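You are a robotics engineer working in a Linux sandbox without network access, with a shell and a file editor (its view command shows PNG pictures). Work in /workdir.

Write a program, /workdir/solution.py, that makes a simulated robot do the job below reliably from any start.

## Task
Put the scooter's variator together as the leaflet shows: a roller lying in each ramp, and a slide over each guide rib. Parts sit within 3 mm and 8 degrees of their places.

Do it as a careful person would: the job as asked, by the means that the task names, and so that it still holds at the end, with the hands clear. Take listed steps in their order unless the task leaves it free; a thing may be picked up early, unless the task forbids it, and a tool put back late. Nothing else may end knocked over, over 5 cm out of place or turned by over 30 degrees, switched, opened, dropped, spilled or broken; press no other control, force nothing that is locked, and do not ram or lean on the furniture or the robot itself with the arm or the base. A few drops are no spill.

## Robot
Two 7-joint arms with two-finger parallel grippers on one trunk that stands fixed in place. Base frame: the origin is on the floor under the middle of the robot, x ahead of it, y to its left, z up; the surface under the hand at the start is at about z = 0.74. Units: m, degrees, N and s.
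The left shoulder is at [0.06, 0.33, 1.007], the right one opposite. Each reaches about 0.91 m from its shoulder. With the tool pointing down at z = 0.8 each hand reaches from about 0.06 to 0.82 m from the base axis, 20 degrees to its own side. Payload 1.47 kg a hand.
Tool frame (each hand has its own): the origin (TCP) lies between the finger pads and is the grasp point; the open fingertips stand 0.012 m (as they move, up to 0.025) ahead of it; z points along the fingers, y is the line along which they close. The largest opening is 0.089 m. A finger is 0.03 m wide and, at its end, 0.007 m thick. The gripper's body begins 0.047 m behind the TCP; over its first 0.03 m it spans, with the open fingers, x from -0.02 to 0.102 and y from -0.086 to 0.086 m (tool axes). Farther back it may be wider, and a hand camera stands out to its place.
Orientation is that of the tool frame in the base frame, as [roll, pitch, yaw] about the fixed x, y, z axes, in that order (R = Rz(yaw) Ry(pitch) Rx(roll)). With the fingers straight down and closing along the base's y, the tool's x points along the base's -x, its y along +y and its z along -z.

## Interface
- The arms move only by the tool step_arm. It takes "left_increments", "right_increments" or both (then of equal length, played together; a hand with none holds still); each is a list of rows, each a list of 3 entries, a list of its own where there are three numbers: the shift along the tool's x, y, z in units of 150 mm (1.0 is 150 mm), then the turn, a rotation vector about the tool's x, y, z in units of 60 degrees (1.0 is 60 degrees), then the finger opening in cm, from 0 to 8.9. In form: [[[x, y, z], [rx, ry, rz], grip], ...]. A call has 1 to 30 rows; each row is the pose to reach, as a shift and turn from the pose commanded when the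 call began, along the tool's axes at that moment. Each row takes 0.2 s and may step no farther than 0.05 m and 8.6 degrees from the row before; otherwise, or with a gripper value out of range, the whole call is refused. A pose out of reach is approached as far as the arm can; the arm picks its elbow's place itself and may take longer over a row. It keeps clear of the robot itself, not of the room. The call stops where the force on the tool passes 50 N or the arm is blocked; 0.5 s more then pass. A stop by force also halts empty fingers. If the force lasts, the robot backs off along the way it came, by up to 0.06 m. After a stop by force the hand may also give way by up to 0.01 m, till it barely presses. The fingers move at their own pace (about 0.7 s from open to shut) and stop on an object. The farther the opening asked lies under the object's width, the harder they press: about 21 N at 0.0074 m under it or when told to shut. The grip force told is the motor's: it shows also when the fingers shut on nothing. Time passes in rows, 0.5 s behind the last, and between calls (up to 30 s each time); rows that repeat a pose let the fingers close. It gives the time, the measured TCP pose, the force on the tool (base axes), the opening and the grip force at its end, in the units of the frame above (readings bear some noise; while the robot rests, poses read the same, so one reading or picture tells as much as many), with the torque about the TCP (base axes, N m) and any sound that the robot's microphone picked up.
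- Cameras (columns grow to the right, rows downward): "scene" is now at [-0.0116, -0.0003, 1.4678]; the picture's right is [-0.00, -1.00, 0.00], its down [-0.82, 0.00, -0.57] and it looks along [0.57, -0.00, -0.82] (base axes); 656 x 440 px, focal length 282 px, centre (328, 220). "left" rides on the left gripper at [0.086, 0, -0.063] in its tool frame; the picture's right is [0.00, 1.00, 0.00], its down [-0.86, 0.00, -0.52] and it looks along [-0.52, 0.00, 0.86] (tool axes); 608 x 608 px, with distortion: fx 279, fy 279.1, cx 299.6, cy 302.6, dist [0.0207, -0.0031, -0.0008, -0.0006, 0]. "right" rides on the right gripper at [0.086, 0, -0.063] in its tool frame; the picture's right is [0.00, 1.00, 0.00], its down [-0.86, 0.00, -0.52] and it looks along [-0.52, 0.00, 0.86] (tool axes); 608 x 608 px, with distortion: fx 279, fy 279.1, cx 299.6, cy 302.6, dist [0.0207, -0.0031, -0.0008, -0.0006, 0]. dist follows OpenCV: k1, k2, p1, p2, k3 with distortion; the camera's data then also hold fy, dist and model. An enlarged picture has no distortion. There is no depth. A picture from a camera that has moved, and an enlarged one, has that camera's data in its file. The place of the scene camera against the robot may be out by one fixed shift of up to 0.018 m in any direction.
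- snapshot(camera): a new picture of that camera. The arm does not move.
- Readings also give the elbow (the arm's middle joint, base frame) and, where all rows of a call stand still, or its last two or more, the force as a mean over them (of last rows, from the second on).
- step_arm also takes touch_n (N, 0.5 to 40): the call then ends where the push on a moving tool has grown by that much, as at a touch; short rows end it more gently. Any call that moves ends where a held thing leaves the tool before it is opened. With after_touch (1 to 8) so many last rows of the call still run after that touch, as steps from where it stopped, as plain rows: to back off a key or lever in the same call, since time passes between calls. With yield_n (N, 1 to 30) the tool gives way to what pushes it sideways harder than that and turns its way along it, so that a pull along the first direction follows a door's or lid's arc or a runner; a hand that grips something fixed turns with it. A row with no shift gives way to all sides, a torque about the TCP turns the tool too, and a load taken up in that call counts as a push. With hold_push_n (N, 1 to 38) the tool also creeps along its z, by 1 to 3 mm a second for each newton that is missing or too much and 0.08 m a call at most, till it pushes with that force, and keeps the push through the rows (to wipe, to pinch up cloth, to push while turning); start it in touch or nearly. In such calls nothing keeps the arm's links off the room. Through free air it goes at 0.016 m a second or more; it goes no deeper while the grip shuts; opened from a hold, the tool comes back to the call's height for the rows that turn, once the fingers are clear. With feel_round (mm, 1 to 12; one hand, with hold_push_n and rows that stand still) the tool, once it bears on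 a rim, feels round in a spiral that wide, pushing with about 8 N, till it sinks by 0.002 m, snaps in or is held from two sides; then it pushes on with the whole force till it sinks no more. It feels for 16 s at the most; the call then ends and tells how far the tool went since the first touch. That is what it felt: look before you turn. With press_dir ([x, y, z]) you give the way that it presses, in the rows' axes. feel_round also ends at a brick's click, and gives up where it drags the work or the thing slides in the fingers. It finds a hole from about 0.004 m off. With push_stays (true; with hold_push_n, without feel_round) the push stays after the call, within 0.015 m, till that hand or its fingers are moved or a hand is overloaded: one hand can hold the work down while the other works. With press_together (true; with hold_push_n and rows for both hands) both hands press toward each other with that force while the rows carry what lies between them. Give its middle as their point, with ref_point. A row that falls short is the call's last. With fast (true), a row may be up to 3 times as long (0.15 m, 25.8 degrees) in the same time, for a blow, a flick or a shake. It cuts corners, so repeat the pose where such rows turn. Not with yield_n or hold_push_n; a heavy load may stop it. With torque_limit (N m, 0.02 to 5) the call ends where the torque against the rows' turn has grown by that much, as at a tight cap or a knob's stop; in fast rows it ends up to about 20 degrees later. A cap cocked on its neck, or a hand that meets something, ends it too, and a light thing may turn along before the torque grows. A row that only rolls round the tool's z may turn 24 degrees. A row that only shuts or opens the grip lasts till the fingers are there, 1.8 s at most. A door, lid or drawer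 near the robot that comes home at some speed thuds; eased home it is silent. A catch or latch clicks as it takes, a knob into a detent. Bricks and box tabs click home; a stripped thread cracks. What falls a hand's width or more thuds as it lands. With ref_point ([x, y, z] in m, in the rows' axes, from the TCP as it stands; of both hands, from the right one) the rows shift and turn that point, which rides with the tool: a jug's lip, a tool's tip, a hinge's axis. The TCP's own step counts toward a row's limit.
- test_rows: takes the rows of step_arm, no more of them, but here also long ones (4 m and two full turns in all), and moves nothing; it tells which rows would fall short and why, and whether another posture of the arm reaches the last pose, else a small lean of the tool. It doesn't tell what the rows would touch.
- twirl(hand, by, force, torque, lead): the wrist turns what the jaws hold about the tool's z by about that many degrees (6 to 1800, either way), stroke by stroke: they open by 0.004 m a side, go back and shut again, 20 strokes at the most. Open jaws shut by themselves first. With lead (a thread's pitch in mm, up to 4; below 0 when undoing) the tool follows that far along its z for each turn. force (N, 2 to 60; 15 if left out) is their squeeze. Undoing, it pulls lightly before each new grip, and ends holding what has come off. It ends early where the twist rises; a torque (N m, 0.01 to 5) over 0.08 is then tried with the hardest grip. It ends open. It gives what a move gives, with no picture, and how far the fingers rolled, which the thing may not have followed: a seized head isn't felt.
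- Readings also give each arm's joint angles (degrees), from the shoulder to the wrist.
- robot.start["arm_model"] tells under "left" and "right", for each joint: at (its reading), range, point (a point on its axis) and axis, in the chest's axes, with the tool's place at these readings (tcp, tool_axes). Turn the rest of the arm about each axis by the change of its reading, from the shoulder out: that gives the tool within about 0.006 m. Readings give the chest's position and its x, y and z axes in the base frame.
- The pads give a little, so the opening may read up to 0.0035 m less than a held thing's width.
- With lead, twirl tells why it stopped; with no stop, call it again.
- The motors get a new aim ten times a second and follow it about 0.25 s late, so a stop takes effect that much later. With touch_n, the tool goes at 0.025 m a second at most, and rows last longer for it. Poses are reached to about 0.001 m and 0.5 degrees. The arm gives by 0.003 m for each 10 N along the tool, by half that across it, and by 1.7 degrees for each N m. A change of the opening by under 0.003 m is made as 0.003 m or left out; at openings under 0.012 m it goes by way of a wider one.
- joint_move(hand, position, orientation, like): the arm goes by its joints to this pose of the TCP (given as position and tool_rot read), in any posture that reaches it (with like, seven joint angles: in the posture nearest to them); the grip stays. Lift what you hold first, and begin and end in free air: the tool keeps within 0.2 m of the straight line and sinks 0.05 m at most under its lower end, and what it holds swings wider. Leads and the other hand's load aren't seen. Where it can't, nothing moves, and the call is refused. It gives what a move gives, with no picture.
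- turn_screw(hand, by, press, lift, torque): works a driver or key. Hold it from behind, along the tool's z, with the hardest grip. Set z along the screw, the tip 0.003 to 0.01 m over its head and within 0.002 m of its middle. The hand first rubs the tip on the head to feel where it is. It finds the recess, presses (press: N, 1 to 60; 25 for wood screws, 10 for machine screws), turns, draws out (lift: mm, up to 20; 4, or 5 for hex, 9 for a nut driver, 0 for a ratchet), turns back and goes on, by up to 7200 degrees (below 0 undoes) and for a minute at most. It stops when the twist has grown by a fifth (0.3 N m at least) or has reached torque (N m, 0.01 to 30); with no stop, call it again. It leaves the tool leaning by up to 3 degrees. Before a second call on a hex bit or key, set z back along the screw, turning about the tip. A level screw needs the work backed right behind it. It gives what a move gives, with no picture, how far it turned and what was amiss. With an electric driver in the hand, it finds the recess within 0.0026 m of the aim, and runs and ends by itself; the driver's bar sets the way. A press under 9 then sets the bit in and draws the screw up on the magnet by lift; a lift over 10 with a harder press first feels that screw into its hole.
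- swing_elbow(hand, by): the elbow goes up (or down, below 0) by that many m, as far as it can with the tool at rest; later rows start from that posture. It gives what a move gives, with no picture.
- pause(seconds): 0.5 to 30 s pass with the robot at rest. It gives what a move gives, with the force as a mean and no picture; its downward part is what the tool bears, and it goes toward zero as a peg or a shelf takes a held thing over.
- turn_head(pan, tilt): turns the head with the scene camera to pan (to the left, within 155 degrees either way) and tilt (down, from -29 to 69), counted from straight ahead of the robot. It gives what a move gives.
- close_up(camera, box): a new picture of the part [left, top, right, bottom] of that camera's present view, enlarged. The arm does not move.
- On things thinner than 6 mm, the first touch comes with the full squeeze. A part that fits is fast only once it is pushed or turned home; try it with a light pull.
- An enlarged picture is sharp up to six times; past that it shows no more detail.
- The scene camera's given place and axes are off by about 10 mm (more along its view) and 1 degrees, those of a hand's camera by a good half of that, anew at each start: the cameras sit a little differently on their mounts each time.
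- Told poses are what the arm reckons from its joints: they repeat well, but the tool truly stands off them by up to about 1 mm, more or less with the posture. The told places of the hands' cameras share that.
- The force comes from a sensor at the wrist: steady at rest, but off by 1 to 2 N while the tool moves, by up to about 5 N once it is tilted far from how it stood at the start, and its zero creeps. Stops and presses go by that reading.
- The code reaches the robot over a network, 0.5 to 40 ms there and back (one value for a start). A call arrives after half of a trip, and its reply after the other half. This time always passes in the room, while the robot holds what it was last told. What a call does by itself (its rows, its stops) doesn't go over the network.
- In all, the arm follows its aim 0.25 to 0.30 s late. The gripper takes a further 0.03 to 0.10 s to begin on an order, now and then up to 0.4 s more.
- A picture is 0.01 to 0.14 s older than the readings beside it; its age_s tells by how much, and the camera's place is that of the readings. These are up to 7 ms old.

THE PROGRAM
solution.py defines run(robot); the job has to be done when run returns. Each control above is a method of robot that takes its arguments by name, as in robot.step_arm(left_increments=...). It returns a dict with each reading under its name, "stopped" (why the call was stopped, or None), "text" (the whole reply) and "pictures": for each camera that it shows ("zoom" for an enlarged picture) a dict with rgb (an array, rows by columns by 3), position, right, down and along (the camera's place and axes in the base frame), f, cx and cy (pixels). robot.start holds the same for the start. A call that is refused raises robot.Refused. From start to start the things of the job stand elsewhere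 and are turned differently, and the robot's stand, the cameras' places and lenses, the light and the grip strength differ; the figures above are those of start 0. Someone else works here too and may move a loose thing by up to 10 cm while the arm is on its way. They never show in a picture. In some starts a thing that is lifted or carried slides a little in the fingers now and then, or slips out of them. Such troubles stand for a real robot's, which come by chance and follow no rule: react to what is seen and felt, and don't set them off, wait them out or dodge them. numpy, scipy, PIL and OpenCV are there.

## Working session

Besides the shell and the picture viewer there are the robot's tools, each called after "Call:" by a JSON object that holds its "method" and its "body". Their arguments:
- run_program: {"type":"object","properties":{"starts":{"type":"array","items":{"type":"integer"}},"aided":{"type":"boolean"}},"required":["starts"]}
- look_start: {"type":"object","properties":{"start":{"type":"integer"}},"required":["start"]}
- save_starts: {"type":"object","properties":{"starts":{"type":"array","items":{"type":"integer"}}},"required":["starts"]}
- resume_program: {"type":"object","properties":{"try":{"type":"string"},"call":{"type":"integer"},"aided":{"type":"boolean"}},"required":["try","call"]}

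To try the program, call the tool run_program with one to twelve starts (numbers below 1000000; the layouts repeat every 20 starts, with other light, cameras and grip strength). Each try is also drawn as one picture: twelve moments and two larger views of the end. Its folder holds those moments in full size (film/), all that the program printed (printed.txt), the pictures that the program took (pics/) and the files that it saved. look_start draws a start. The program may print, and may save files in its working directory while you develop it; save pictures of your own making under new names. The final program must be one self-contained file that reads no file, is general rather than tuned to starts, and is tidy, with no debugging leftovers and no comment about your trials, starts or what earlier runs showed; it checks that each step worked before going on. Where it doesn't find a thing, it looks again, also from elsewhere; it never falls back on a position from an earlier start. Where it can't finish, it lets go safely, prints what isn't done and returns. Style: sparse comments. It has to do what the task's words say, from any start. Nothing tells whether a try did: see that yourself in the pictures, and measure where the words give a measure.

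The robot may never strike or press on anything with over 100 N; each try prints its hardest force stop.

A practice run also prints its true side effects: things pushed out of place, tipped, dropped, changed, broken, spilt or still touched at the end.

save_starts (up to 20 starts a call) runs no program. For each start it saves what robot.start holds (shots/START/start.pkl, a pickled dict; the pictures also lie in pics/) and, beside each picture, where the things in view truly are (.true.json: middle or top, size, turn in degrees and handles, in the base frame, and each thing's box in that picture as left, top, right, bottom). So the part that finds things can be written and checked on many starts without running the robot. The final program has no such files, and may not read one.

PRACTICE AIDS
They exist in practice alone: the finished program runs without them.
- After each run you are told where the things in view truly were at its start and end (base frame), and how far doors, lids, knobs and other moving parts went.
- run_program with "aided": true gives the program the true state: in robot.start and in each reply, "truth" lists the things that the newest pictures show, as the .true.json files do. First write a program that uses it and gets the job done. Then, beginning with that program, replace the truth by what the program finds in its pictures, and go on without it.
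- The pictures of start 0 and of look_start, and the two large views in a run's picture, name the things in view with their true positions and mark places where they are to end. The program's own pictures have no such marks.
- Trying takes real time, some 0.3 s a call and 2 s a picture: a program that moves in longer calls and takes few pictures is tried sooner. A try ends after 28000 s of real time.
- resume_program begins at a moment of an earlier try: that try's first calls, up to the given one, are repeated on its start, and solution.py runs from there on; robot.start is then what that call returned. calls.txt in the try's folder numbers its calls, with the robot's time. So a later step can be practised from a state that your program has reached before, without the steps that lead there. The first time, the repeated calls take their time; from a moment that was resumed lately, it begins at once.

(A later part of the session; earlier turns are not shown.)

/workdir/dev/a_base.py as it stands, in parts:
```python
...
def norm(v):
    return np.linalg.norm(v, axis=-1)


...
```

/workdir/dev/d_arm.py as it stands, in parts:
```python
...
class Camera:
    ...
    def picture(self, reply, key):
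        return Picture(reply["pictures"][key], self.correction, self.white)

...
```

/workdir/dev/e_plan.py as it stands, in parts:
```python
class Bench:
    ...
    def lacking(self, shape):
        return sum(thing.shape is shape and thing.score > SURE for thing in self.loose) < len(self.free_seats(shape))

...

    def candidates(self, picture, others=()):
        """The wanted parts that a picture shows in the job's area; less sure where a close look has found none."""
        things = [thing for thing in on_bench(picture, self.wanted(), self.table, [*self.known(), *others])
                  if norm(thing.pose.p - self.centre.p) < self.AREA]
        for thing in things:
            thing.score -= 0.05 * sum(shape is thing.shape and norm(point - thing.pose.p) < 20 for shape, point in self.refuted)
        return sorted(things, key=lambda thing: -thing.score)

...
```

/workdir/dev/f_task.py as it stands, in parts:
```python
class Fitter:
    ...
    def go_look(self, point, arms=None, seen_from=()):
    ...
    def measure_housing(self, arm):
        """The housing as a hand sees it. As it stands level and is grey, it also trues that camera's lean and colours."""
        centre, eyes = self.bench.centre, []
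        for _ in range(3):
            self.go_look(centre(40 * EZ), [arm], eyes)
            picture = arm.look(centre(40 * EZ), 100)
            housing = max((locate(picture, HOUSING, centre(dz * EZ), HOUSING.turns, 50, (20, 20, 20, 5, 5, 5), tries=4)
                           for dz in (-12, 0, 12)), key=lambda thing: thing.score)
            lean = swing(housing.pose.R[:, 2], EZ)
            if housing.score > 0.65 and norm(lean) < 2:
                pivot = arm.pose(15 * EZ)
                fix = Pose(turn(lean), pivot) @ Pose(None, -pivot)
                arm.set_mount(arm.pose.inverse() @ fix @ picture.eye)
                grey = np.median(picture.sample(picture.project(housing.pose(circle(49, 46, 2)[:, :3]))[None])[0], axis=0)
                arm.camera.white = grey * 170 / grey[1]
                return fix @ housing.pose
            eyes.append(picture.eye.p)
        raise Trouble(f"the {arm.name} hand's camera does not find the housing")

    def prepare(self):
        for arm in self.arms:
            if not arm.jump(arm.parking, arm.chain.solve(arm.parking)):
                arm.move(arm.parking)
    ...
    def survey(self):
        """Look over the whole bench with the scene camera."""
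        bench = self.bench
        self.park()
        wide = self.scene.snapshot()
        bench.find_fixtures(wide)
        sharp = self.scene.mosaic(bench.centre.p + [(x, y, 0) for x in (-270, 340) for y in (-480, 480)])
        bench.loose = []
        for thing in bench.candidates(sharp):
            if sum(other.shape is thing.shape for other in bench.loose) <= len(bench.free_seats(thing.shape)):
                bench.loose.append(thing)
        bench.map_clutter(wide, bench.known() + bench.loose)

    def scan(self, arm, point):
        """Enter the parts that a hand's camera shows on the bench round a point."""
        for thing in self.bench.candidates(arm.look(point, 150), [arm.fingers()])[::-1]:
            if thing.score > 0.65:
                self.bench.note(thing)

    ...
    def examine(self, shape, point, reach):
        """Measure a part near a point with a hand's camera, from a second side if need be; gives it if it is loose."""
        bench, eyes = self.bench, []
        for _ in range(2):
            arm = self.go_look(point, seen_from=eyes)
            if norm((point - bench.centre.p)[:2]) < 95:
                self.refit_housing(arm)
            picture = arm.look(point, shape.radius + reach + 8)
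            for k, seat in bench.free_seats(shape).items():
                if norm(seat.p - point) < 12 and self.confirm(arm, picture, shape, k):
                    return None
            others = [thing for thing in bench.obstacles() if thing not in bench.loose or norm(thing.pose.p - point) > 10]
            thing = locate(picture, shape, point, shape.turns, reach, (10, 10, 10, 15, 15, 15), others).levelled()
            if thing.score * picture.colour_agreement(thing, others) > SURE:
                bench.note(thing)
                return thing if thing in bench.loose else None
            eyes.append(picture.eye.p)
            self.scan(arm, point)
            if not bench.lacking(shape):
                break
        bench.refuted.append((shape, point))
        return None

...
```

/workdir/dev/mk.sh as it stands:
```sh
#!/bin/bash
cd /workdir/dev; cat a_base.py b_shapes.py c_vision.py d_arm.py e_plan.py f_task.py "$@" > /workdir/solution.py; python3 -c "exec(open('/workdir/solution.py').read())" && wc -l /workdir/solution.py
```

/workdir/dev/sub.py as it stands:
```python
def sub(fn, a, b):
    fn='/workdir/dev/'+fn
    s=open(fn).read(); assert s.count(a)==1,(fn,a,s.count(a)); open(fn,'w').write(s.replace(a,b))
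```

View /tmp/m.png

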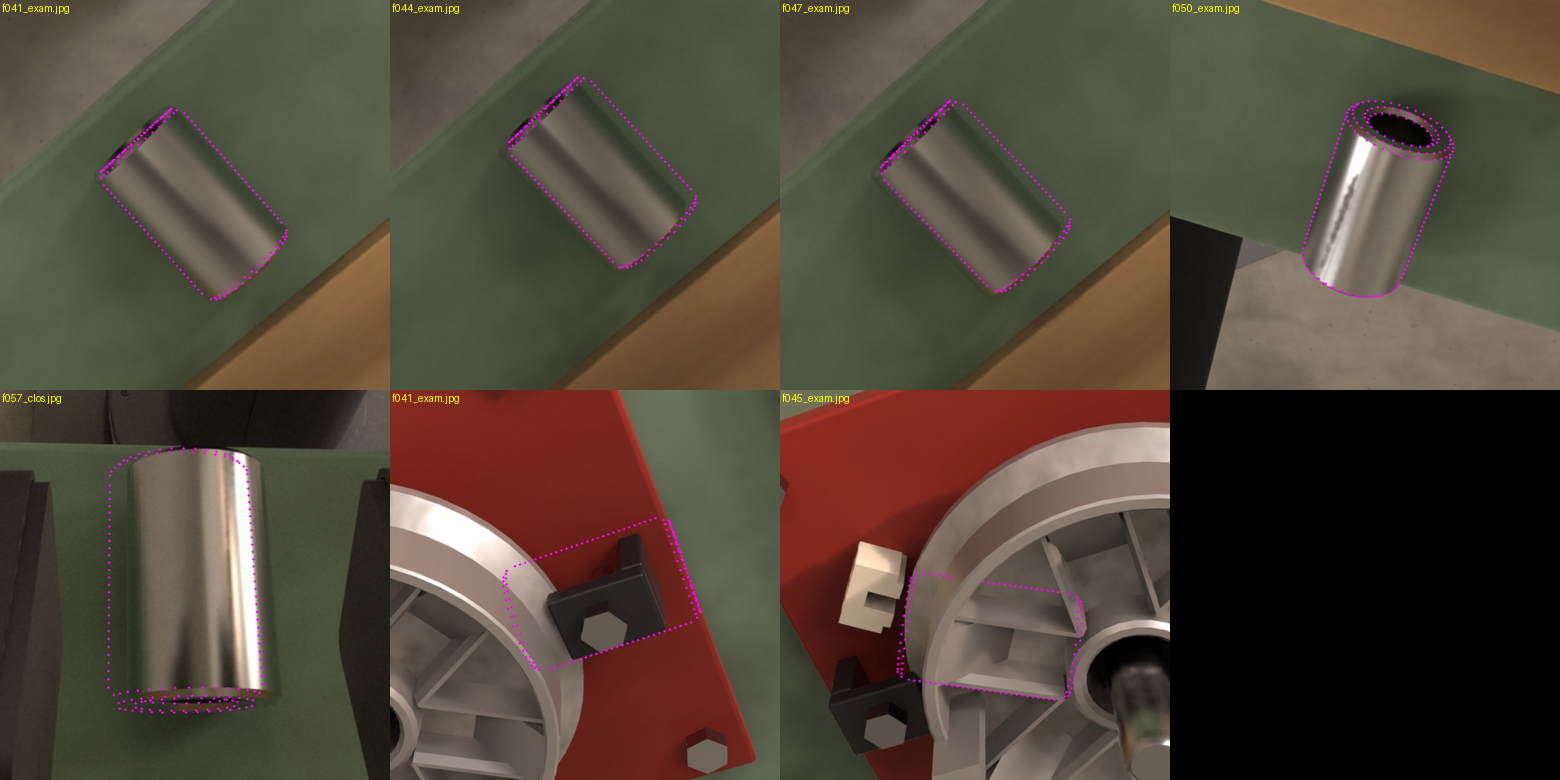

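```bash
cd /workdir/dev; python3 - <<'E'
from sub import sub
sub('e_plan.py',"""    def candidates(self, picture, others=()):
""","""    def looks_in_vain(self, shape, point):
        return [eye for sought, place, eye in self.refuted if sought is shape and norm(place - point) < 20]

    def candidates(self, picture, others=()):
""")
sub('e_plan.py',"0.05 * sum(shape is thing.shape and norm(point - thing.pose.p) < 20 for shape, point in self.refuted)","0.04 * len(self.looks_in_vain(thing.shape, thing.pose.p))")
sub('f_task.py',"""        bench, eyes = self.bench, []
        for _ in range(2):
            arm = self.go_look(point, seen_from=eyes)
""","""        bench = self.bench
        for _ in range(2):
            arm = self.go_look(point, seen_from=bench.looks_in_vain(shape, point))
""")
sub('f_task.py',"""            eyes.append(picture.eye.p)
            self.scan(arm, point)
            if not bench.lacking(shape):
                break
        bench.refuted.append((shape, point))
""","""            bench.refuted.append((shape, point, picture.eye.p))
            self.scan(arm, point)
            if not bench.lacking(shape):
                break
""")
E
./mk.sh x_debug.py; cd ..; grep "^\[\(27[5-9]\|28[0-9]\|29[0-9]\|30[0-9]\|31[0-2]\) " runs/031_start62/log.txt | grep -v "inspect held" | cut -c1-150; grep "^\[\(7[6-9]\|8[0-9]\) " runs/031_start50/log.txt | cut -c1-170
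```

```text
1873 /workdir/solution.py
[276 c77]     close_i s0.89 c1.0 d [ 0.7 -1.2  0.1] [-0.   0.  -0.4]
[278 c77] feel left0.0 err[-0.2  0.5  0.1] F[0.3, -0.3, -0.1] q[ 58.  54. -47. 108. -30.   1.  87.]
[279 c77] set_opening 4.5 gap12.3 F[-0.1, 0.0, 0.1] sq15.8
[281 c77]     inspect s0.46 c0.2 d [ 0.3 -0.2 -0.3] [-0.6 -1.4  0. ]
[281 c77]     inspect s0.82 c0.1 d [ 0.7 -0.3  0.3] [ 0.2  0.4 -0. ]
[281 c77]   plan put a slide down cost33.1 0.1s [405.6 -60.  770.2] yaw-255 tilt-30 roll0 seatFalse clr3.8
[283 c77]     inspect s0.78 c0.7 d [-0.   0.1 -0.1] [-0.1 -0.  -0. ]
[283 c77]   plan put a slide down cost31.9 0.0s [405.6 -60.2 770.2] yaw-255 tilt-30 roll-0 seatFalse clr3.8
[285 c77] feel left0.0 err[0.3 0.6 0.5] F[0.1, -0.1, -0.3] q[ 23.  15.   6. 137.  57.  33.  54.]
[286 c77] set_opening 14.9 gap14.7 F[-0.1, 0.1, -0.4] sq0.1
[288 c77]   plan look there cost5.3 0.0s right [422.2 -51.4 865.9] yaw-200 tilt0 roll0
[290 c78]     examine Slide [400.4 -46.2 746.1] up[0.01, 1.0, 0.0] yaw-165 s0.80 c1.0 d [-0.8 -2.5 -2.9] 
[290 c78]   plan look there cost5.3 0.0s right [421.4 -53.8 863. ] yaw-200 tilt0 roll0
[292 c79]     examine Slide [400.5 -46.4 746.2] up[0.01, 1.0, -0.0] yaw-165 s0.80 c1.0 d [ 0.1 -0.2  0. ] 
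[292 c79]   plan take a slide cost20.5 0.4s right [396.5 -31.8 769.8] yaw-75 tilt-30 roll-0 w12.5 open24.5 clr3.5
[294 c79]     close_i s0.82 c1.0 d [ 2.9 -2.1  0.1] [ 0.   0.  -0.7]
[296 c79] feel left0.0 err[-0.3  0.4  0.3] F[-0.2, -0.4, -0.6] q[ 38.  28.  15. 115. -35.  62. -29.]
[297 c79] set_opening 4.5 gap12.3 F[-0.3, -0.5, -0.5] sq18.5
[299 c79]     inspect s0.79 c1.0 d [-0.5  1.6  0.7] [ 0.1 -0.   0. ]
[299 c79]   plan put a slide down cost20.1 0.2s [391.9  66.1 767.5] yaw-120 tilt45 roll-0 seatFalse clr2.5
[301 c80]     inspect s0.87 c0.9 d [-0.   0.1  0.1] [-0.1  0.1 -0. ]
[301 c80]   plan put a slide down cost19.7 0.1s [391.9  66.  767.5] yaw-120 tilt45 roll-0 seatFalse clr2.5
[303 c80] feel left0.0 err[-0.3  0.5  0.1] F[-0.1, -0.2, 0.1] q[ 56.  34. -16. 144. -27. -45.  14.]
[304 c80] set_opening 14.9 gap14.7 F[0.0, -0.1, 0.3] sq0.1
[306 c80]   plan look there cost6.1 0.0s right [418.3  96.6 865.5] yaw-140 tilt0 roll0
[310 c81]     examine Slide [399.2  76.4 747.3] up[-0.0, 0.01, 1.0] yaw150 s0.96 c1.0 d [-2.  -5.8 -1.3] 
[310 c81]   plan look there cost6.1 0.0s right [416.3  90.8 864.2] yaw-140 tilt0 roll0
[312 c81]     examine Slide [399.3  76.6 747. ] up[-0.0, 0.01, 1.0] yaw150 s0.92 c1.0 d [ 0.1  0.2 -0.4] 
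[312 c81]   plan take a slide cost1.4 0.1s right [400.   76.2 773. ] yaw-30 tilt0 roll-0 w17.7 open29.7 clr6.0
[78 c65]     close_i s0.91 c1.0 d [-0.3  0.2  0.2] [ 0.  -0.   0.1]
[80 c65] set_opening 0 gap0.0 F[-0.3, 0.1, 0.1] sq23.2
[81 c65]   STOP stopped in row 10 (left hand): the force on the tool changed by as much as was asked; the commanded pose now lies on the row's line, as far along as t
[81 c65] feel left3.5 err[ 0.2 -0.3  3.5] F[0.0, 0.0, 0.9] q[  37.   29.   12.  109.   -9.   43. -111.]
[84 c65]   plan look there cost6.1 0.0s left [384.3 -85.  874. ] yaw20 tilt0 roll0
[86 c65]     refit_h s0.76  d [-0.2 -0.   0.4] [0.  0.  0.1]
[87 c66]     examine Roller [392.2 -70.6 747.7] up[0.01, 0.88, 0.47] yaw-62 s0.41 c0.6 d [-13.1   6.8  -9.4] 
[88 c70] scan Roller [439. 235. 756.] 0.88; Slide [ 443. -342.  748.] 0.85; Slide [ 342. -363.  748.] 0.85; Roller [492.  85. 748.] 0.83; Slide [ 527. -178.  756.] 0.79; 
[88 c70]   plan look there cost4.8 0.0s left [428.1 215.2 873.3] yaw60 tilt0 roll0
```

Call:
{"method": "run_program", "body": {"starts": [56,57,60,61,63,64,65,66,74,78,68,70]}}

```text
start 56: the program ran to its end; ended at 462 s after 252 calls; force stops 0; side effects: none; picture: runs/032_start56/film.png
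truly, at the start (base frame, m): green roller middle [0.218, -0.121, 0.749], turned -21.0 degrees; green roller middle [0.245, 0.027, 0.749], turned -164.0 degrees; green roller middle [0.521, 0.118, 0.749], turned -124.0 degrees; green roller middle [0.324, 0.279, 0.749], turned 31.0 degrees; green roller middle [0.518, 0.058, 0.749], turned -40.0 degrees; green roller middle [0.286, 0.076, 0.749], turned -143.0 degrees; steel sleeve middle [0.306, -0.067, 0.759], turned 143.0 degrees; ramp plate middle [0.447, -0.18, 0.76], turned 158.0 degrees; white slide middle [0.307, 0.015, 0.748], turned -99.0 degrees; white slide middle [0.226, 0.129, 0.748], turned -114.0 degrees; white slide middle [0.312, -0.026, 0.748], turned 70.0 degrees; roller board middle [0.387, 0.165, 0.746], turned -90.0 degrees; slide board middle [0.338, -0.231, 0.748], turned -90.0 degrees; orange plug middle [0.429, -0.418, 0.746], turned -90.0 degrees; leaflet middle [0.663, -0.03, 0.873], turned -92.0 degrees; orange plug middle [0.429, -0.466, 0.746], turned -90.0 degrees
truly, at the end (base frame, m): green roller middle [0.45, -0.012, 0.779], turned -118.0 degrees; green roller middle [0.462, -0.035, 0.779], turned 0.0 degrees; green roller middle [0.45, -0.057, 0.779], turned -59.0 degrees; green roller middle [0.424, -0.013, 0.779], turned -59.0 degrees; steel sleeve middle [0.437, -0.035, 0.769], turned 127.0 degrees; ramp plate middle [0.437, -0.035, 0.795], turned 150.0 degrees; white slide middle [0.437, -0.075, 0.794], turned -90.0 degrees; white slide middle [0.472, -0.015, 0.794], turned 30.0 degrees; white slide middle [0.402, -0.015, 0.794], turned 151.0 degrees; dust cover middle [0.437, 0.705, 0.867], turned -90.0 degrees; sprocket carrier middle [0.437, 0.705, 0.836], turned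 -90.0 degrees; perished brown damper middle [0.317, 0.505, 0.753], turned -20.0 degrees; yellow lead middle [0.319, -0.558, 0.742]; orange lead middle [0.319, -0.442, 0.742]; yellow plug middle [0.429, -0.582, 0.746], turned -90.0 degrees; yellow plug middle [0.429, -0.534, 0.746], turned -90.0 degrees
calls 252 cpu 69 seated 11 {}

start 57: the program ran to its end; ended at 473 s after 254 calls; force stops 0; side effects: none; picture: runs/032_start57/film.png
truly, at the start (base frame, m): green roller middle [0.527, 0.266, 0.749], turned -140.0 degrees; green roller middle [0.531, -0.005, 0.749], turned -17.0 degrees; green roller middle [0.271, 0.132, 0.749], turned 9.0 degrees; green roller middle [0.52, 0.16, 0.749], turned 17.0 degrees; green roller middle [0.388, 0.172, 0.758], turned 99.0 degrees; green roller middle [0.261, 0.022, 0.749], turned -16.0 degrees; steel sleeve middle [0.329, -0.046, 0.759], turned 118.0 degrees; ramp plate middle [0.391, -0.333, 0.754], turned 49.0 degrees; white slide middle [0.319, -0.105, 0.748], turned -127.0 degrees; white slide middle [0.266, -0.287, 0.748], turned -142.0 degrees; white slide middle [0.272, -0.058, 0.748], turned 59.0 degrees; slide board middle [0.418, -0.237, 0.748], turned -87.0 degrees; roller board middle [0.387, 0.165, 0.746], turned -90.0 degrees; leaflet middle [0.662, 0.042, 0.873], turned -90.0 degrees; yellow scrap tray middle [0.477, 0.455, 0.757], turned -90.0 degrees; orange plug middle [0.429, -0.418, 0.746], turned -90.0 degrees
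truly, at the end (base frame, m): green roller middle [0.462, -0.035, 0.779], turned -178.0 degrees; green roller middle [0.45, -0.057, 0.779], turned -61.0 degrees; green roller middle [0.45, -0.013, 0.779], turned 58.0 degrees; green roller middle [0.424, -0.057, 0.779], turned 59.0 degrees; green roller middle [0.424, -0.012, 0.779], turned 121.0 degrees; green roller middle [0.412, -0.035, 0.779], turned 0.0 degrees; steel sleeve middle [0.437, -0.035, 0.769], turned 104.0 degrees; ramp plate middle [0.437, -0.035, 0.795], turned 150.0 degrees; white slide middle [0.472, -0.015, 0.794], turned 30.0 degrees; white slide middle [0.437, -0.075, 0.794], turned -90.0 degrees; white slide middle [0.403, -0.015, 0.794], turned 150.0 degrees; dust cover middle [0.437, 0.705, 0.867], turned -90.0 degrees; sprocket carrier middle [0.437, 0.705, 0.836], turned -90.0 degrees; perished brown damper middle [0.317, 0.505, 0.753], turned -20.0 degrees; yellow lead middle [0.319, -0.558, 0.742]; orange lead middle [0.319, -0.442, 0.742]
calls 254 cpu 72 seated 11 {}

start 60: the program ran to its end; ended at 514 s after 277 calls; force stops 0; side effects: none; picture: runs/032_start60/film.png
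truly, at the start (base frame, m): green roller middle [0.532, 0.06, 0.749], turned -6.0 degrees; green roller middle [0.669, 0.274, 0.749], turned -115.0 degrees; green roller middle [0.585, 0.173, 0.758], turned 47.0 degrees; green roller middle [0.619, 0.124, 0.758], turned 41.0 degrees; green roller middle [0.581, 0.018, 0.757], turned -161.0 degrees; green roller middle [0.351, 0.247, 0.749], turned 28.0 degrees; steel sleeve middle [0.336, -0.249, 0.759], turned 44.0 degrees; ramp plate middle [0.613, -0.153, 0.757], turned 24.0 degrees; white slide middle [0.42, -0.067, 0.748], turned 49.0 degrees; white slide middle [0.431, 0.034, 0.748], turned -103.0 degrees; white slide middle [0.504, -0.203, 0.757], turned -155.0 degrees; slide board middle [0.498, -0.236, 0.748], turned -84.0 degrees; orange plug middle [0.529, -0.418, 0.746], turned -90.0 degrees; orange lead middle [0.419, -0.442, 0.742]; orange plug middle [0.529, -0.466, 0.746], turned -90.0 degrees; yellow plug middle [0.529, -0.534, 0.746], turned -90.0 degrees
truly, at the end (base frame, m): green roller middle [0.524, -0.057, 0.779], turned -120.0 degrees; green roller middle [0.525, -0.013, 0.779], turned -59.0 degrees; green roller middle [0.55, -0.013, 0.779], turned 59.0 degrees; green roller middle [0.562, -0.035, 0.779], turned 0.0 degrees; green roller middle [0.55, -0.057, 0.779], turned -60.0 degrees; green roller middle [0.511, -0.035, 0.779], turned 180.0 degrees; steel sleeve middle [0.537, -0.035, 0.769], turned 80.0 degrees; ramp plate middle [0.537, -0.035, 0.795], turned 30.0 degrees; white slide middle [0.502, -0.014, 0.794], turned 150.0 degrees; white slide middle [0.572, -0.015, 0.794], turned 30.0 degrees; white slide middle [0.537, -0.074, 0.794], turned -90.0 degrees; perished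 brown damper middle [0.417, 0.505, 0.753], turned -20.0 degrees; yellow lead middle [0.419, -0.558, 0.742]; dust cover middle [0.537, 0.705, 0.867], turned -90.0 degrees; sprocket carrier middle [0.537, 0.705, 0.836], turned -90.0 degrees; orange lead middle [0.419, -0.442, 0.742]
calls 277 cpu 91 seated 11 {'a roller is no longer where it was.': 1}

start 61: the program ran to its end; ended at 487 s after 271 calls; force stops 0; side effects: none; picture: runs/032_start61/film.png
truly, at the start (base frame, m): green roller middle [0.39, -0.037, 0.749], turned 157.0 degrees; green roller middle [0.411, 0.327, 0.749], turned 2.0 degrees; green roller middle [0.614, 0.205, 0.749], turned 19.0 degrees; green roller middle [0.342, 0.121, 0.758], turned 54.0 degrees; green roller middle [0.318, -0.042, 0.749], turned 100.0 degrees; green roller middle [0.297, 0.209, 0.749], turned 153.0 degrees; steel sleeve middle [0.351, 0.006, 0.759], turned -140.0 degrees; ramp plate middle [0.539, -0.265, 0.764], turned 163.0 degrees; white slide middle [0.275, -0.228, 0.748], turned -15.0 degrees; white slide middle [0.341, 0.057, 0.748], turned -52.0 degrees; white slide middle [0.479, -0.142, 0.748], turned 166.0 degrees; roller board middle [0.437, 0.165, 0.746], turned -90.0 degrees; slide board middle [0.447, -0.272, 0.748], turned -79.0 degrees; yellow scrap tray middle [0.527, 0.455, 0.757], turned -90.0 degrees; leaflet middle [0.708, -0.076, 0.873], turned -90.0 degrees; orange plug middle [0.479, -0.418, 0.746], turned -90.0 degrees
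truly, at the end (base frame, m): green roller middle [0.512, -0.035, 0.779], turned -180.0 degrees; green roller middle [0.475, -0.013, 0.779], turned -60.0 degrees; green roller middle [0.5, -0.057, 0.779], turned -61.0 degrees; green roller middle [0.462, -0.035, 0.779], turned 0.0 degrees; green roller middle [0.474, -0.057, 0.779], turned 59.0 degrees; green roller middle [0.5, -0.012, 0.779], turned -120.0 degrees; steel sleeve middle [0.487, -0.035, 0.769], turned -124.0 degrees; ramp plate middle [0.487, -0.034, 0.795], turned 150.0 degrees; white slide middle [0.453, -0.015, 0.794], turned 150.0 degrees; white slide middle [0.522, -0.014, 0.794], turned 30.0 degrees; white slide middle [0.487, -0.074, 0.794], turned -90.0 degrees; dust cover middle [0.487, 0.705, 0.867], turned -90.0 degrees; perished brown damper middle [0.367, 0.505, 0.753], turned -20.0 degrees; yellow lead middle [0.369, -0.558, 0.742]; sprocket carrier middle [0.487, 0.705, 0.836], turned -90.0 degrees; orange lead middle [0.369, -0.442, 0.742]
calls 271 cpu 83 seated 11 {'a roller is no longer where it was.': 1}

start 63: the program ran to its end; ended at 538 s after 284 calls; force stops 0; side effects: none; picture: runs/032_start63/film.png
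truly, at the start (base frame, m): green roller middle [0.343, 0.005, 0.749], turned 124.0 degrees; green roller middle [0.5, -0.015, 0.757], turned 131.0 degrees; green roller middle [0.414, -0.011, 0.749], turned -158.0 degrees; green roller middle [0.326, 0.15, 0.749], turned -155.0 degrees; green roller middle [0.604, 0.136, 0.747], turned -69.0 degrees; green roller middle [0.654, -0.283, 0.749], turned -123.0 degrees; steel sleeve middle [0.564, 0.012, 0.759], turned -57.0 degrees; ramp plate middle [0.465, -0.408, 0.752], turned 34.0 degrees; white slide middle [0.339, -0.067, 0.748], turned -6.0 degrees; white slide middle [0.331, -0.106, 0.748], turned 44.0 degrees; white slide middle [0.433, -0.063, 0.748], turned 157.0 degrees; slide board middle [0.487, -0.285, 0.748], turned -90.0 degrees; roller board middle [0.492, 0.141, 0.746], turned -90.0 degrees; orange lead middle [0.419, -0.492, 0.742]; orange plug middle [0.529, -0.468, 0.746], turned -90.0 degrees; orange plug middle [0.529, -0.516, 0.746], turned -90.0 degrees
truly, at the end (base frame, m): green roller middle [0.524, -0.063, 0.779], turned 121.0 degrees; green roller middle [0.524, -0.107, 0.779], turned 60.0 degrees; green roller middle [0.55, -0.063, 0.779], turned -119.0 degrees; green roller middle [0.511, -0.084, 0.779], turned 180.0 degrees; green roller middle [0.563, -0.084, 0.779], turned 0.0 degrees; green roller middle [0.55, -0.107, 0.779], turned -60.0 degrees; steel sleeve middle [0.537, -0.085, 0.769], turned -66.0 degrees; ramp plate middle [0.537, -0.085, 0.795], turned 31.0 degrees; white slide middle [0.537, -0.125, 0.794], turned -90.0 degrees; white slide middle [0.503, -0.065, 0.794], turned 150.0 degrees; white slide middle [0.572, -0.064, 0.794], turned 30.0 degrees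; dust cover middle [0.537, 0.655, 0.867], turned -90.0 degrees; yellow lead middle [0.419, -0.608, 0.742]; sprocket carrier middle [0.537, 0.655, 0.836], turned -90.0 degrees; orange lead middle [0.419, -0.492, 0.742]; perished brown damper middle [0.417, 0.455, 0.753], turned -20.0 degrees
calls 284 cpu 91 seated 11 {}

start 64: the program ran to its end; ended at 661 s after 364 calls; force stops 0; side effects: none; picture: runs/032_start64/film.png
truly, at the start (base frame, m): green roller middle [0.73, 0.162, 0.749], turned -38.0 degrees; green roller middle [0.512, -0.008, 0.749], turned -177.0 degrees; green roller middle [0.75, 0.272, 0.749], turned 45.0 degrees; green roller middle [0.524, 0.108, 0.749], turned -119.0 degrees; green roller middle [0.674, 0.009, 0.757], turned 64.0 degrees; green roller middle [0.756, 0.345, 0.749], turned 7.0 degrees; steel sleeve middle [0.545, -0.272, 0.759], turned 83.0 degrees; ramp plate middle [0.724, -0.153, 0.756], turned -179.0 degrees; white slide middle [0.672, 0.119, 0.756], turned 40.0 degrees; white slide middle [0.42, -0.164, 0.748], turned -108.0 degrees; white slide middle [0.617, -0.248, 0.748], turned 141.0 degrees; roller board middle [0.587, 0.265, 0.746], turned -90.0 degrees; slide board middle [0.587, -0.135, 0.748], turned -90.0 degrees; orange lead middle [0.519, -0.342, 0.742]
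truly, at the end (base frame, m): green roller middle [0.65, 0.087, 0.779], turned 58.0 degrees; green roller middle [0.611, 0.066, 0.779], turned -179.0 degrees; green roller middle [0.663, 0.065, 0.779], turned -1.0 degrees; green roller middle [0.624, 0.088, 0.779], turned -59.0 degrees; green roller middle [0.624, 0.043, 0.779], turned -120.0 degrees; steel sleeve middle [0.637, 0.065, 0.769], turned 116.0 degrees; ramp plate middle [0.637, 0.065, 0.795], turned 150.0 degrees; white slide middle [0.602, 0.085, 0.794], turned 151.0 degrees; white slide middle [0.637, 0.025, 0.794], turned -90.0 degrees; white slide middle [0.671, 0.085, 0.794], turned 30.0 degrees; perished brown damper middle [0.517, 0.605, 0.753], turned -20.0 degrees; yellow lead middle [0.519, -0.458, 0.742]; orange lead middle [0.519, -0.342, 0.742]
calls 364 cpu 109 seated 11 {'slip': 2}

start 65: the program ran to its end; ended at 707 s after 359 calls; force stops 0; side effects: none; picture: runs/032_start65/film.png
truly, at the start (base frame, m): green roller middle [0.394, 0.132, 0.758], turned -97.0 degrees; green roller middle [0.575, 0.077, 0.749], turned -131.0 degrees; green roller middle [0.35, 0.075, 0.749], turned 105.0 degrees; green roller middle [0.508, 0.297, 0.749], turned -12.0 degrees; green roller middle [0.375, -0.009, 0.749], turned 91.0 degrees; green roller middle [0.596, -0.097, 0.749], turned 146.0 degrees; steel sleeve middle [0.3, -0.344, 0.759], turned 15.0 degrees; ramp plate middle [0.522, -0.262, 0.763], turned -23.0 degrees; white slide middle [0.414, -0.366, 0.748], turned -51.0 degrees; white slide middle [0.523, 0.026, 0.756], turned -100.0 degrees; white slide middle [0.514, -0.095, 0.756], turned -75.0 degrees; roller board middle [0.474, 0.192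, 0.746], turned -97.0 degrees; leaflet middle [0.721, -0.006, 0.873], turned -90.0 degrees; slide board middle [0.445, -0.222, 0.748], turned -93.0 degrees; orange plug middle [0.479, -0.418, 0.746], turned -90.0 degrees; orange lead middle [0.369, -0.442, 0.742]
truly, at the end (base frame, m): green roller middle [0.5, -0.013, 0.779], turned -121.0 degrees; green roller middle [0.461, -0.034, 0.779], turned -179.0 degrees; green roller middle [0.474, -0.057, 0.779], turned 60.0 degrees; green roller middle [0.512, -0.035, 0.779], turned 0.0 degrees; green roller middle [0.474, -0.013, 0.779], turned 119.0 degrees; green roller middle [0.5, -0.057, 0.779], turned 120.0 degrees; ramp plate middle [0.487, -0.035, 0.795], turned 31.0 degrees; white slide middle [0.487, -0.075, 0.794], turned -90.0 degrees; white slide middle [0.522, -0.014, 0.794], turned 30.0 degrees; white slide middle [0.452, -0.015, 0.794], turned 150.0 degrees; dust cover middle [0.487, 0.705, 0.867], turned -90.0 degrees; perished brown damper middle [0.367, 0.505, 0.753], turned -20.0 degrees; yellow lead middle [0.369, -0.558, 0.742]; sprocket carrier middle [0.487, 0.705, 0.836], turned -90.0 degrees; orange lead middle [0.369, -0.442, 0.742]; yellow plug middle [0.479, -0.582, 0.746], turned -90.0 degrees
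calls 359 cpu 144 seated 11 {'slip': 2, 'the left hand fell short.': 1}

start 66: the program ran to its end; ended at 690 s after 374 calls; force stops 0; side effects: none; picture: runs/032_start66/film.png
truly, at the start (base frame, m): green roller middle [0.762, 0.294, 0.749], turned 74.0 degrees; green roller middle [0.498, 0.254, 0.758], turned 100.0 degrees; green roller middle [0.487, 0.036, 0.749], turned 11.0 degrees; green roller middle [0.506, -0.025, 0.749], turned -102.0 degrees; green roller middle [0.698, 0.303, 0.749], turned 139.0 degrees; green roller middle [0.604, 0.007, 0.757], turned -76.0 degrees; steel sleeve middle [0.459, -0.19, 0.752], turned -87.0 degrees; ramp plate middle [0.694, -0.013, 0.759], turned -17.0 degrees; white slide middle [0.56, -0.3, 0.748], turned -95.0 degrees; white slide middle [0.57, 0.059, 0.756], turned 120.0 degrees; white slide middle [0.529, 0.02, 0.748], turned -145.0 degrees; slide board middle [0.607, -0.147, 0.748], turned -86.0 degrees; orange lead middle [0.519, -0.342, 0.742]; roller board middle [0.554, 0.279, 0.746], turned -78.0 degrees; orange plug middle [0.629, -0.318, 0.746], turned -90.0 degrees; orange plug middle [0.629, -0.366, 0.746], turned -90.0 degrees
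truly, at the end (base frame, m): green roller middle [0.663, 0.065, 0.779], turned 0.0 degrees; green roller middle [0.624, 0.087, 0.779], turned 122.0 degrees; green roller middle [0.612, 0.066, 0.779], turned 0.0 degrees; green roller middle [0.624, 0.043, 0.779], turned -121.0 degrees; green roller middle [0.65, 0.087, 0.779], turned 60.0 degrees; green roller middle [0.65, 0.043, 0.779], turned -60.0 degrees; steel sleeve middle [0.637, 0.065, 0.769], turned -91.0 degrees; ramp plate middle [0.637, 0.065, 0.795], turned 30.0 degrees; white slide middle [0.637, 0.025, 0.794], turned -90.0 degrees; white slide middle [0.671, 0.085, 0.794], turned 30.0 degrees; white slide middle [0.602, 0.085, 0.794], turned 150.0 degrees; perished brown damper middle [0.517, 0.605, 0.753], turned -20.0 degrees; yellow lead middle [0.519, -0.458, 0.742]; orange lead middle [0.519, -0.342, 0.742]
calls 374 cpu 140 seated 11 {'a roller is no longer where it was.': 1, 'found no way to get there.': 9, 'slip': 1}

start 74: the program ran to its end; ended at 601 s after 327 calls; force stops 0; side effects: none; picture: runs/032_start74/film.png
truly, at the start (base frame, m): green roller middle [0.604, 0.15, 0.757], turned 17.0 degrees; green roller middle [0.337, 0.332, 0.749], turned -163.0 degrees; green roller middle [0.368, 0.421, 0.749], turned 100.0 degrees; green roller middle [0.386, 0.057, 0.749], turned 18.0 degrees; green roller middle [0.609, 0.091, 0.757], turned -128.0 degrees; green roller middle [0.584, 0.376, 0.758], turned -151.0 degrees; steel sleeve middle [0.316, -0.09, 0.752], turned 92.0 degrees; ramp plate middle [0.592, -0.003, 0.758], turned -59.0 degrees; white slide middle [0.404, 0.1, 0.748], turned -179.0 degrees; white slide middle [0.492, -0.195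, 0.748], turned -69.0 degrees; white slide middle [0.646, -0.092, 0.748], turned -130.0 degrees; slide board middle [0.471, -0.082, 0.748], turned -88.0 degrees; roller board middle [0.516, 0.316, 0.746], turned -92.0 degrees; orange plug middle [0.529, -0.268, 0.746], turned -90.0 degrees; orange lead middle [0.419, -0.292, 0.742]; orange plug middle [0.529, -0.316, 0.746], turned -90.0 degrees
truly, at the end (base frame, m): green roller middle [0.549, 0.138, 0.779], turned -120.0 degrees; green roller middle [0.512, 0.115, 0.779], turned -180.0 degrees; green roller middle [0.524, 0.137, 0.779], turned 118.0 degrees; green roller middle [0.524, 0.093, 0.779], turned 60.0 degrees; green roller middle [0.55, 0.092, 0.779], turned -60.0 degrees; green roller middle [0.563, 0.115, 0.779], turned 180.0 degrees; ramp plate middle [0.537, 0.115, 0.795], turned -90.0 degrees; white slide middle [0.503, 0.135, 0.794], turned 150.0 degrees; white slide middle [0.537, 0.076, 0.794], turned -90.0 degrees; white slide middle [0.572, 0.135, 0.794], turned 30.0 degrees; perished brown damper middle [0.417, 0.655, 0.753], turned -20.0 degrees; yellow lead middle [0.419, -0.408, 0.742]; white plug middle [0.529, -0.5, 0.746], turned -90.0 degrees; yellow plug middle [0.529, -0.432, 0.746], turned -90.0 degrees; yellow scrap tray middle [0.577, 0.605, 0.757], turned -90.0 degrees; yellow plug middle [0.529, -0.384, 0.746], turned -90.0 degrees
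calls 327 cpu 103 seated 11 {'a sleeve is no longer where it was.': 1, 'slip': 1}

start 78: the program ran to its end; ended at 551 s after 307 calls; force stops 0; side effects: none; picture: runs/032_start78/film.png
truly, at the start (base frame, m): green roller middle [0.704, 0.096, 0.749], turned -18.0 degrees; green roller middle [0.536, -0.09, 0.749], turned 171.0 degrees; green roller middle [0.502, 0.164, 0.758], turned 19.0 degrees; green roller middle [0.581, 0.308, 0.747], turned -37.0 degrees; green roller middle [0.419, 0.137, 0.749], turned 76.0 degrees; green roller middle [0.824, 0.193, 0.749], turned -120.0 degrees; steel sleeve middle [0.62, -0.15, 0.756], turned 156.0 degrees; ramp plate middle [0.623, -0.316, 0.758], turned -15.0 degrees; white slide middle [0.666, 0.049, 0.756], turned 39.0 degrees; white slide middle [0.472, -0.058, 0.748], turned -60.0 degrees; white slide middle [0.448, -0.361, 0.748], turned 148.0 degrees; roller board middle [0.574, 0.204, 0.746], turned -111.0 degrees; slide board middle [0.581, -0.247, 0.748], turned -90.0 degrees; orange lead middle [0.519, -0.442, 0.742]; orange plug middle [0.629, -0.418, 0.746], turned -90.0 degrees
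truly, at the end (base frame, m): green roller middle [0.663, -0.035, 0.779], turned 1.0 degrees; green roller middle [0.624, -0.057, 0.779], turned 60.0 degrees; green roller middle [0.611, -0.035, 0.779], turned 0.0 degrees; green roller middle [0.65, -0.013, 0.779], turned -124.0 degrees; green roller middle [0.624, -0.012, 0.779], turned 119.0 degrees; green roller middle [0.65, -0.057, 0.779], turned 118.0 degrees; steel sleeve middle [0.637, -0.034, 0.769], turned -141.0 degrees; ramp plate middle [0.637, -0.034, 0.795], turned 30.0 degrees; white slide middle [0.672, -0.015, 0.794], turned 30.0 degrees; white slide middle [0.637, -0.074, 0.794], turned -91.0 degrees; white slide middle [0.603, -0.015, 0.794], turned 150.0 degrees; perished brown damper middle [0.517, 0.505, 0.753], turned -20.0 degrees; yellow lead middle [0.519, -0.558, 0.742]; orange lead middle [0.519, -0.442, 0.742]; dust cover middle [0.637, 0.705, 0.867], turned -90.0 degrees; sprocket carrier middle [0.637, 0.705, 0.836], turned -90.0 degrees
calls 307 cpu 87 seated 11 {}

start 68: the program ran to its end; ended at 465 s after 260 calls; force stops 0; side effects: none; picture: runs/032_start68/film.png
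truly, at the start (base frame, m): green roller middle [0.412, 0.1, 0.749], turned -16.0 degrees; green roller middle [0.637, 0.266, 0.749], turned 47.0 degrees; green roller middle [0.431, 0.002, 0.749], turned 17.0 degrees; green roller middle [0.755, -0.068, 0.749], turned -14.0 degrees; green roller middle [0.592, 0.246, 0.749], turned -16.0 degrees; green roller middle [0.742, 0.021, 0.749], turned 58.0 degrees; steel sleeve middle [0.748, -0.249, 0.759], turned 47.0 degrees; ramp plate middle [0.525, -0.424, 0.749], turned -178.0 degrees; white slide middle [0.605, -0.14, 0.756], turned 53.0 degrees; white slide middle [0.445, -0.067, 0.748], turned 28.0 degrees; white slide middle [0.566, -0.205, 0.757], turned 137.0 degrees; roller board middle [0.587, 0.115, 0.746], turned -90.0 degrees; slide board middle [0.587, -0.285, 0.748], turned -90.0 degrees
truly, at the end (base frame, m): green roller middle [0.624, -0.062, 0.779], turned -60.0 degrees; green roller middle [0.624, -0.107, 0.779], turned 58.0 degrees; green roller middle [0.612, -0.085, 0.779], turned 0.0 degrees; green roller middle [0.649, -0.107, 0.779], turned -60.0 degrees; green roller middle [0.65, -0.062, 0.779], turned -120.0 degrees; green roller middle [0.663, -0.085, 0.779], turned 0.0 degrees; steel sleeve middle [0.637, -0.085, 0.769], turned 59.0 degrees; ramp plate middle [0.637, -0.085, 0.795], turned -91.0 degrees; white slide middle [0.672, -0.065, 0.794], turned 30.0 degrees; white slide middle [0.602, -0.064, 0.794], turned 150.0 degrees; white slide middle [0.637, -0.125, 0.794], turned -90.0 degrees; yellow lead middle [0.519, -0.608, 0.742]; perished brown damper middle [0.517, 0.455, 0.753], turned -20.0 degrees; orange lead middle [0.519, -0.492, 0.742]; dust cover middle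 [0.637, 0.655, 0.867], turned -90.0 degrees; sprocket carrier middle [0.637, 0.655, 0.836], turned -90.0 degrees
calls 260 cpu 80 seated 11 {}

start 70: the program ran to its end; ended at 595 s after 317 calls; force stops 0; side effects: none; picture: runs/032_start70/film.png
truly, at the start (base frame, m): green roller middle [0.439, 0.235, 0.758], turned 158.0 degrees; green roller middle [0.492, 0.086, 0.749], turned 100.0 degrees; green roller middle [0.37, -0.025, 0.749], turned -52.0 degrees; green roller middle [0.551, 0.079, 0.749], turned 163.0 degrees; green roller middle [0.431, 0.091, 0.749], turned 156.0 degrees; green roller middle [0.436, -0.077, 0.757], turned 99.0 degrees; steel sleeve middle [0.332, -0.106, 0.759], turned -150.0 degrees; ramp plate middle [0.443, -0.159, 0.756], turned -80.0 degrees; white slide middle [0.343, -0.363, 0.748], turned 178.0 degrees; white slide middle [0.527, -0.177, 0.757], turned -50.0 degrees; white slide middle [0.444, -0.342, 0.748], turned 173.0 degrees; orange plug middle [0.479, -0.418, 0.746], turned -90.0 degrees; orange plug middle [0.479, -0.466, 0.746], turned -90.0 degrees; orange lead middle [0.369, -0.442, 0.742]; slide board middle [0.424, -0.232, 0.748], turned -91.0 degrees; yellow plug middle [0.479, -0.534, 0.746], turned -90.0 degrees
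truly, at the end (base frame, m): green roller middle [0.474, -0.013, 0.779], turned 119.0 degrees; green roller middle [0.5, -0.013, 0.779], turned 59.0 degrees; green roller middle [0.474, -0.057, 0.779], turned -121.0 degrees; green roller middle [0.5, -0.057, 0.779], turned 121.0 degrees; green roller middle [0.513, -0.035, 0.779], turned -180.0 degrees; green roller middle [0.461, -0.035, 0.779], turned 1.0 degrees; steel sleeve middle [0.487, -0.035, 0.769], turned -159.0 degrees; ramp plate middle [0.487, -0.035, 0.795], turned -90.0 degrees; white slide middle [0.487, -0.075, 0.794], turned -90.0 degrees; white slide middle [0.522, -0.015, 0.794], turned 30.0 degrees; white slide middle [0.453, -0.015, 0.794], turned 150.0 degrees; dust cover middle [0.487, 0.705, 0.867], turned -90.0 degrees; perished brown damper middle [0.367, 0.505, 0.753], turned -20.0 degrees; yellow lead middle [0.369, -0.558, 0.742]; sprocket carrier middle [0.487, 0.705, 0.836], turned -90.0 degrees; orange lead middle [0.369, -0.442, 0.742]
calls 317 cpu 108 seated 11 {'slip': 1}
```

```bash
cd /workdir; grep -B4 -A1 "NO PLAN" runs/032_start66/log.txt | grep -v "inspect held\|TROUBLE" | cut -c1-170 | head -40; grep TROUBLE runs/032_start66/log.txt | sed -n 2p;  python3 odd.py 032_start65 032_start64 | grep -v "STOP\|SOUND" | cut -c1-150
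```

```text
[217 c85] set_opening 20 gap28.1 F[0.1, 0.6, 0.3] sq27.1
[219 c85]     inspect s0.83 c1.0 d [-0.6  0.4 -0.6] [-0.1  0.   0.3]
[219 c85]   plan put a ramp plate down cost0.7 0.0s [638.7  64.7 820.2] yaw-165 tilt-0 roll-0 seatTrue clr7.5
[219 c87]   NO PLAN get there 1.7s
[220 c87] set_opening 20 gap28.1 F[-0.1, 0.5, -1.3] sq27.8
[221 c87]     inspect s0.81 c1.0 d [0. 0. 0.] [-0.  0.  0.]
[221 c87]   plan put a ramp plate down cost0.8 0.0s [637.8  63.9 820.2] yaw75 tilt-0 roll-0 seatTrue clr7.4
[221 c88]   NO PLAN get there 1.7s
[222 c88] set_opening 20 gap28.1 F[-0.1, 0.4, -1.4] sq27.6
[223 c88]     inspect s0.81 c1.0 d [-0. -0. -0.] [-0. -0. -0.]
[223 c88]   plan put a ramp plate down cost2.2 0.0s [637.5  65.1 820.2] yaw-45 tilt0 roll-0 seatTrue clr7.5
[223 c90]   NO PLAN get there 2.0s
[224 c90] set_opening 20 gap28.1 F[0.0, 0.5, -1.3] sq27.5
[225 c90]     inspect s0.83 c1.0 d [ 0.  0. -0.] [-0.  0. -0.]
[225 c90]   plan put a ramp plate down cost5.7 0.0s [638.7  64.7 820.2] yaw-165 tilt0 roll-0 seatTrue clr7.4
[225 c92]   NO PLAN get there 1.7s
[226 c92] set_opening 20 gap28.1 F[-0.3, 0.7, -1.1] sq27.8
[227 c92]     inspect s0.83 c1.0 d [-0. -0.  0.] [ 0. -0. -0.]
[227 c92]   plan put a ramp plate down cost5.8 0.0s [637.8  63.9 820.2] yaw75 tilt-0 roll-0 seatTrue clr7.4
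[227 c94]   NO PLAN get there 1.8s
[228 c94] set_opening 20 gap28.1 F[-0.2, 0.6, -1.3] sq27.9
[229 c94]     inspect s0.81 c1.0 d [ 0. -0. -0.] [ 0.  0. -0.]
[229 c94]   plan put a ramp plate down cost7.2 0.0s [637.5  65.1 820.2] yaw-45 tilt0 roll-0 seatTrue clr7.5
[229 c96]   NO PLAN get there 2.1s
[230 c96] set_opening 20 gap28.1 F[0.2, 0.6, -1.2] sq27.6
[231 c96]     inspect s0.82 c1.0 d [ 0. -0. -0.] [-0.  0.  0.]
[231 c96]   plan put a ramp plate down cost10.7 0.0s [638.7  64.7 820.2] yaw-165 tilt0 roll-0 seatTrue clr7.4
[231 c98]   NO PLAN get there 1.7s
[232 c98] set_opening 20 gap28.1 F[-0.2, 0.6, -1.3] sq27.6
[233 c98]     inspect s0.82 c1.0 d [-0.  0. -0.] [ 0. -0. -0.]
[233 c98]   plan put a ramp plate down cost10.8 0.0s [637.8  63.9 820.2] yaw75 tilt-0 roll-0 seatTrue clr7.4
[233 c100]   NO PLAN get there 1.9s
[234 c100] set_opening 20 gap28.1 F[0.1, 0.6, -1.5] sq27.8
[235 c100]     inspect s0.82 c1.0 d [ 0. -0.  0.] [-0. -0. -0.]
[235 c100]   plan put a ramp plate down cost12.2 0.0s [637.5  65.1 820.2] yaw-45 tilt-0 roll-0 seatTrue clr7.5
[235 c102]   NO PLAN get there 2.1s
[219 c87] TROUBLE found no way to get there [ 30.4  68.5   3.1  36.4 -10.   73.8   2.3] [693.5 -26.1 809.3] yaw-212 tilt1 roll-7 
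== 032_start64
[139 c52] plan take a roller cost21.7 5.1s left [684.9 4.1 774.9] yaw-206 tilt-0 roll-0 w18 open23.0 clr1.3
[185 c58] TROUBLE the left arm was stopped: stopped in row 4 (left hand): the held thing left the tool; the commanded pose is now the measured one [ -
[231 c77] inspect s0.62 c1.0 d [ 0.1 0. -0.3] [ 0.3 -0.7 -0.4]
[231 c78] inspect s0.84 c1.0 d [ 0.1 0.1 -0.3] [ 0.3 -0.6 -4.9]
[269 c82] TROUBLE the right arm was stopped: stopped in row 11 (right hand): the held thing left the tool; the commanded pose is now the measured one 
[304 c97] plan take a slide cost30.6 0.5s right [629.2 -81.2 778.7] yaw-125 tilt0 roll0 w17 open25.0 clr3.3
[322 c99] plan take a slide cost22.3 0.6s right [468.7 25.3 767.6] yaw-13 tilt45 roll0 w17.7 open29.7 clr2.8
== 032_start65
[50 c45] TROUBLE the left arm was stopped: stopped in row 4 (left hand): the held thing left the tool; the commanded pose is now the measured one [ 65
[53 c45] TROUBLE the left hand fell short [ 66.1 68.3 22.1 22.3 -20.4 90.2 -116.3] [ 299.8 -340.5 902.6] yaw-11 tilt-0 roll-1
[112 c76] inspect s0.74 c1.0 d [ 0.3 -2.1 -1.8] [0. 0. 0.]
[219 c92] confirm s0.48 c1.0 d [0.2 0.1 0.1] [-0.6 -1.6 -0.3]
[242 c102] plan take a slide cost32.8 4.9s right [ 523.1 -110.4 781.6] yaw-256 tilt-15 roll12 w17.7 open22.7 clr1.0
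[249 c102] inspect s0.39 c0.6 d [-0.2 0.7 -0.4] [ 0.9 0.2 -0.2]
[249 c102] inspect s0.47 c1.0 d [0. 2.6 1.1] [-21.1 -5.5 4.6]
[251 c103] inspect s0.42 c0.5 d [-2.6 -1.3 -1.4] [ 0.8 -1.5 0. ]
[251 c103] inspect s0.45 c0.5 d [-2.1 -1.1 -1. ] [-1.2 2.2 -0. ]
[252 c103] inspect s0.39 c1.0 d [-2.3 -1.2 -1.2] [ 1.9 -3.3 -0. ]
[252 c104] inspect s0.45 c0.8 d [-6. -3.1 0.1] [-7.1 12.5 -0. ]
[254 c104] inspect s0.42 c1.0 d [ 2.3 -1.5 -1.2] [-1.6 -2.7 0. ]
[254 c105] inspect s0.50 c1.0 d [ 7.8 -4.9 0.2] [-16.2 -27.7 0.1]
[255 c105] refit_h s0.65 d [ 0.1 -0.8 -0.3] [ 0. -0. -0.2]
[257 c106] inspect s0.41 c1.0 d [-0.5 0.3 0.1] [2.1 3.7 0. ]
[257 c106] inspect s0.60 c1.0 d [ 1.3 -0.8 -0.2] [-17.5 -30.3 0. ]
[258 c107] refit_h s0.65 d [-0.1 -0.7 -0.6] [-0. -0. -0.]
[260 c107] inspect s0.44 c1.0 d [-0.8 0.4 0.3] [ 0.2 0.3 -0. ]
[260 c107] inspect s0.48 c1.0 d [ 2.2 -1.2 0.6] [-10.7 -18.7 0.1]
[261 c107] inspect s0.45 c1.0 d [-0.6 0.3 0.4] [-0.1 -0.2 0. ]
[261 c108] inspect s0.47 c1.0 d [ 2.3 -1.3 0.8] [-10.3 -17.9 0.1]
[263 c109] inspect s0.41 c1.0 d [ 1.2 0.6 -0. ] [ 2.5 -4.4 0. ]
[263 c109] inspect s0.46 c1.0 d [ 2.3 1.3 -0.1] [ 5.3 -9.2 0. ]
[264 c110] inspect s0.52 c1.0 d [ 1.1 0.6 -0.4] [ 0.3 -0.4 0. ]
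```

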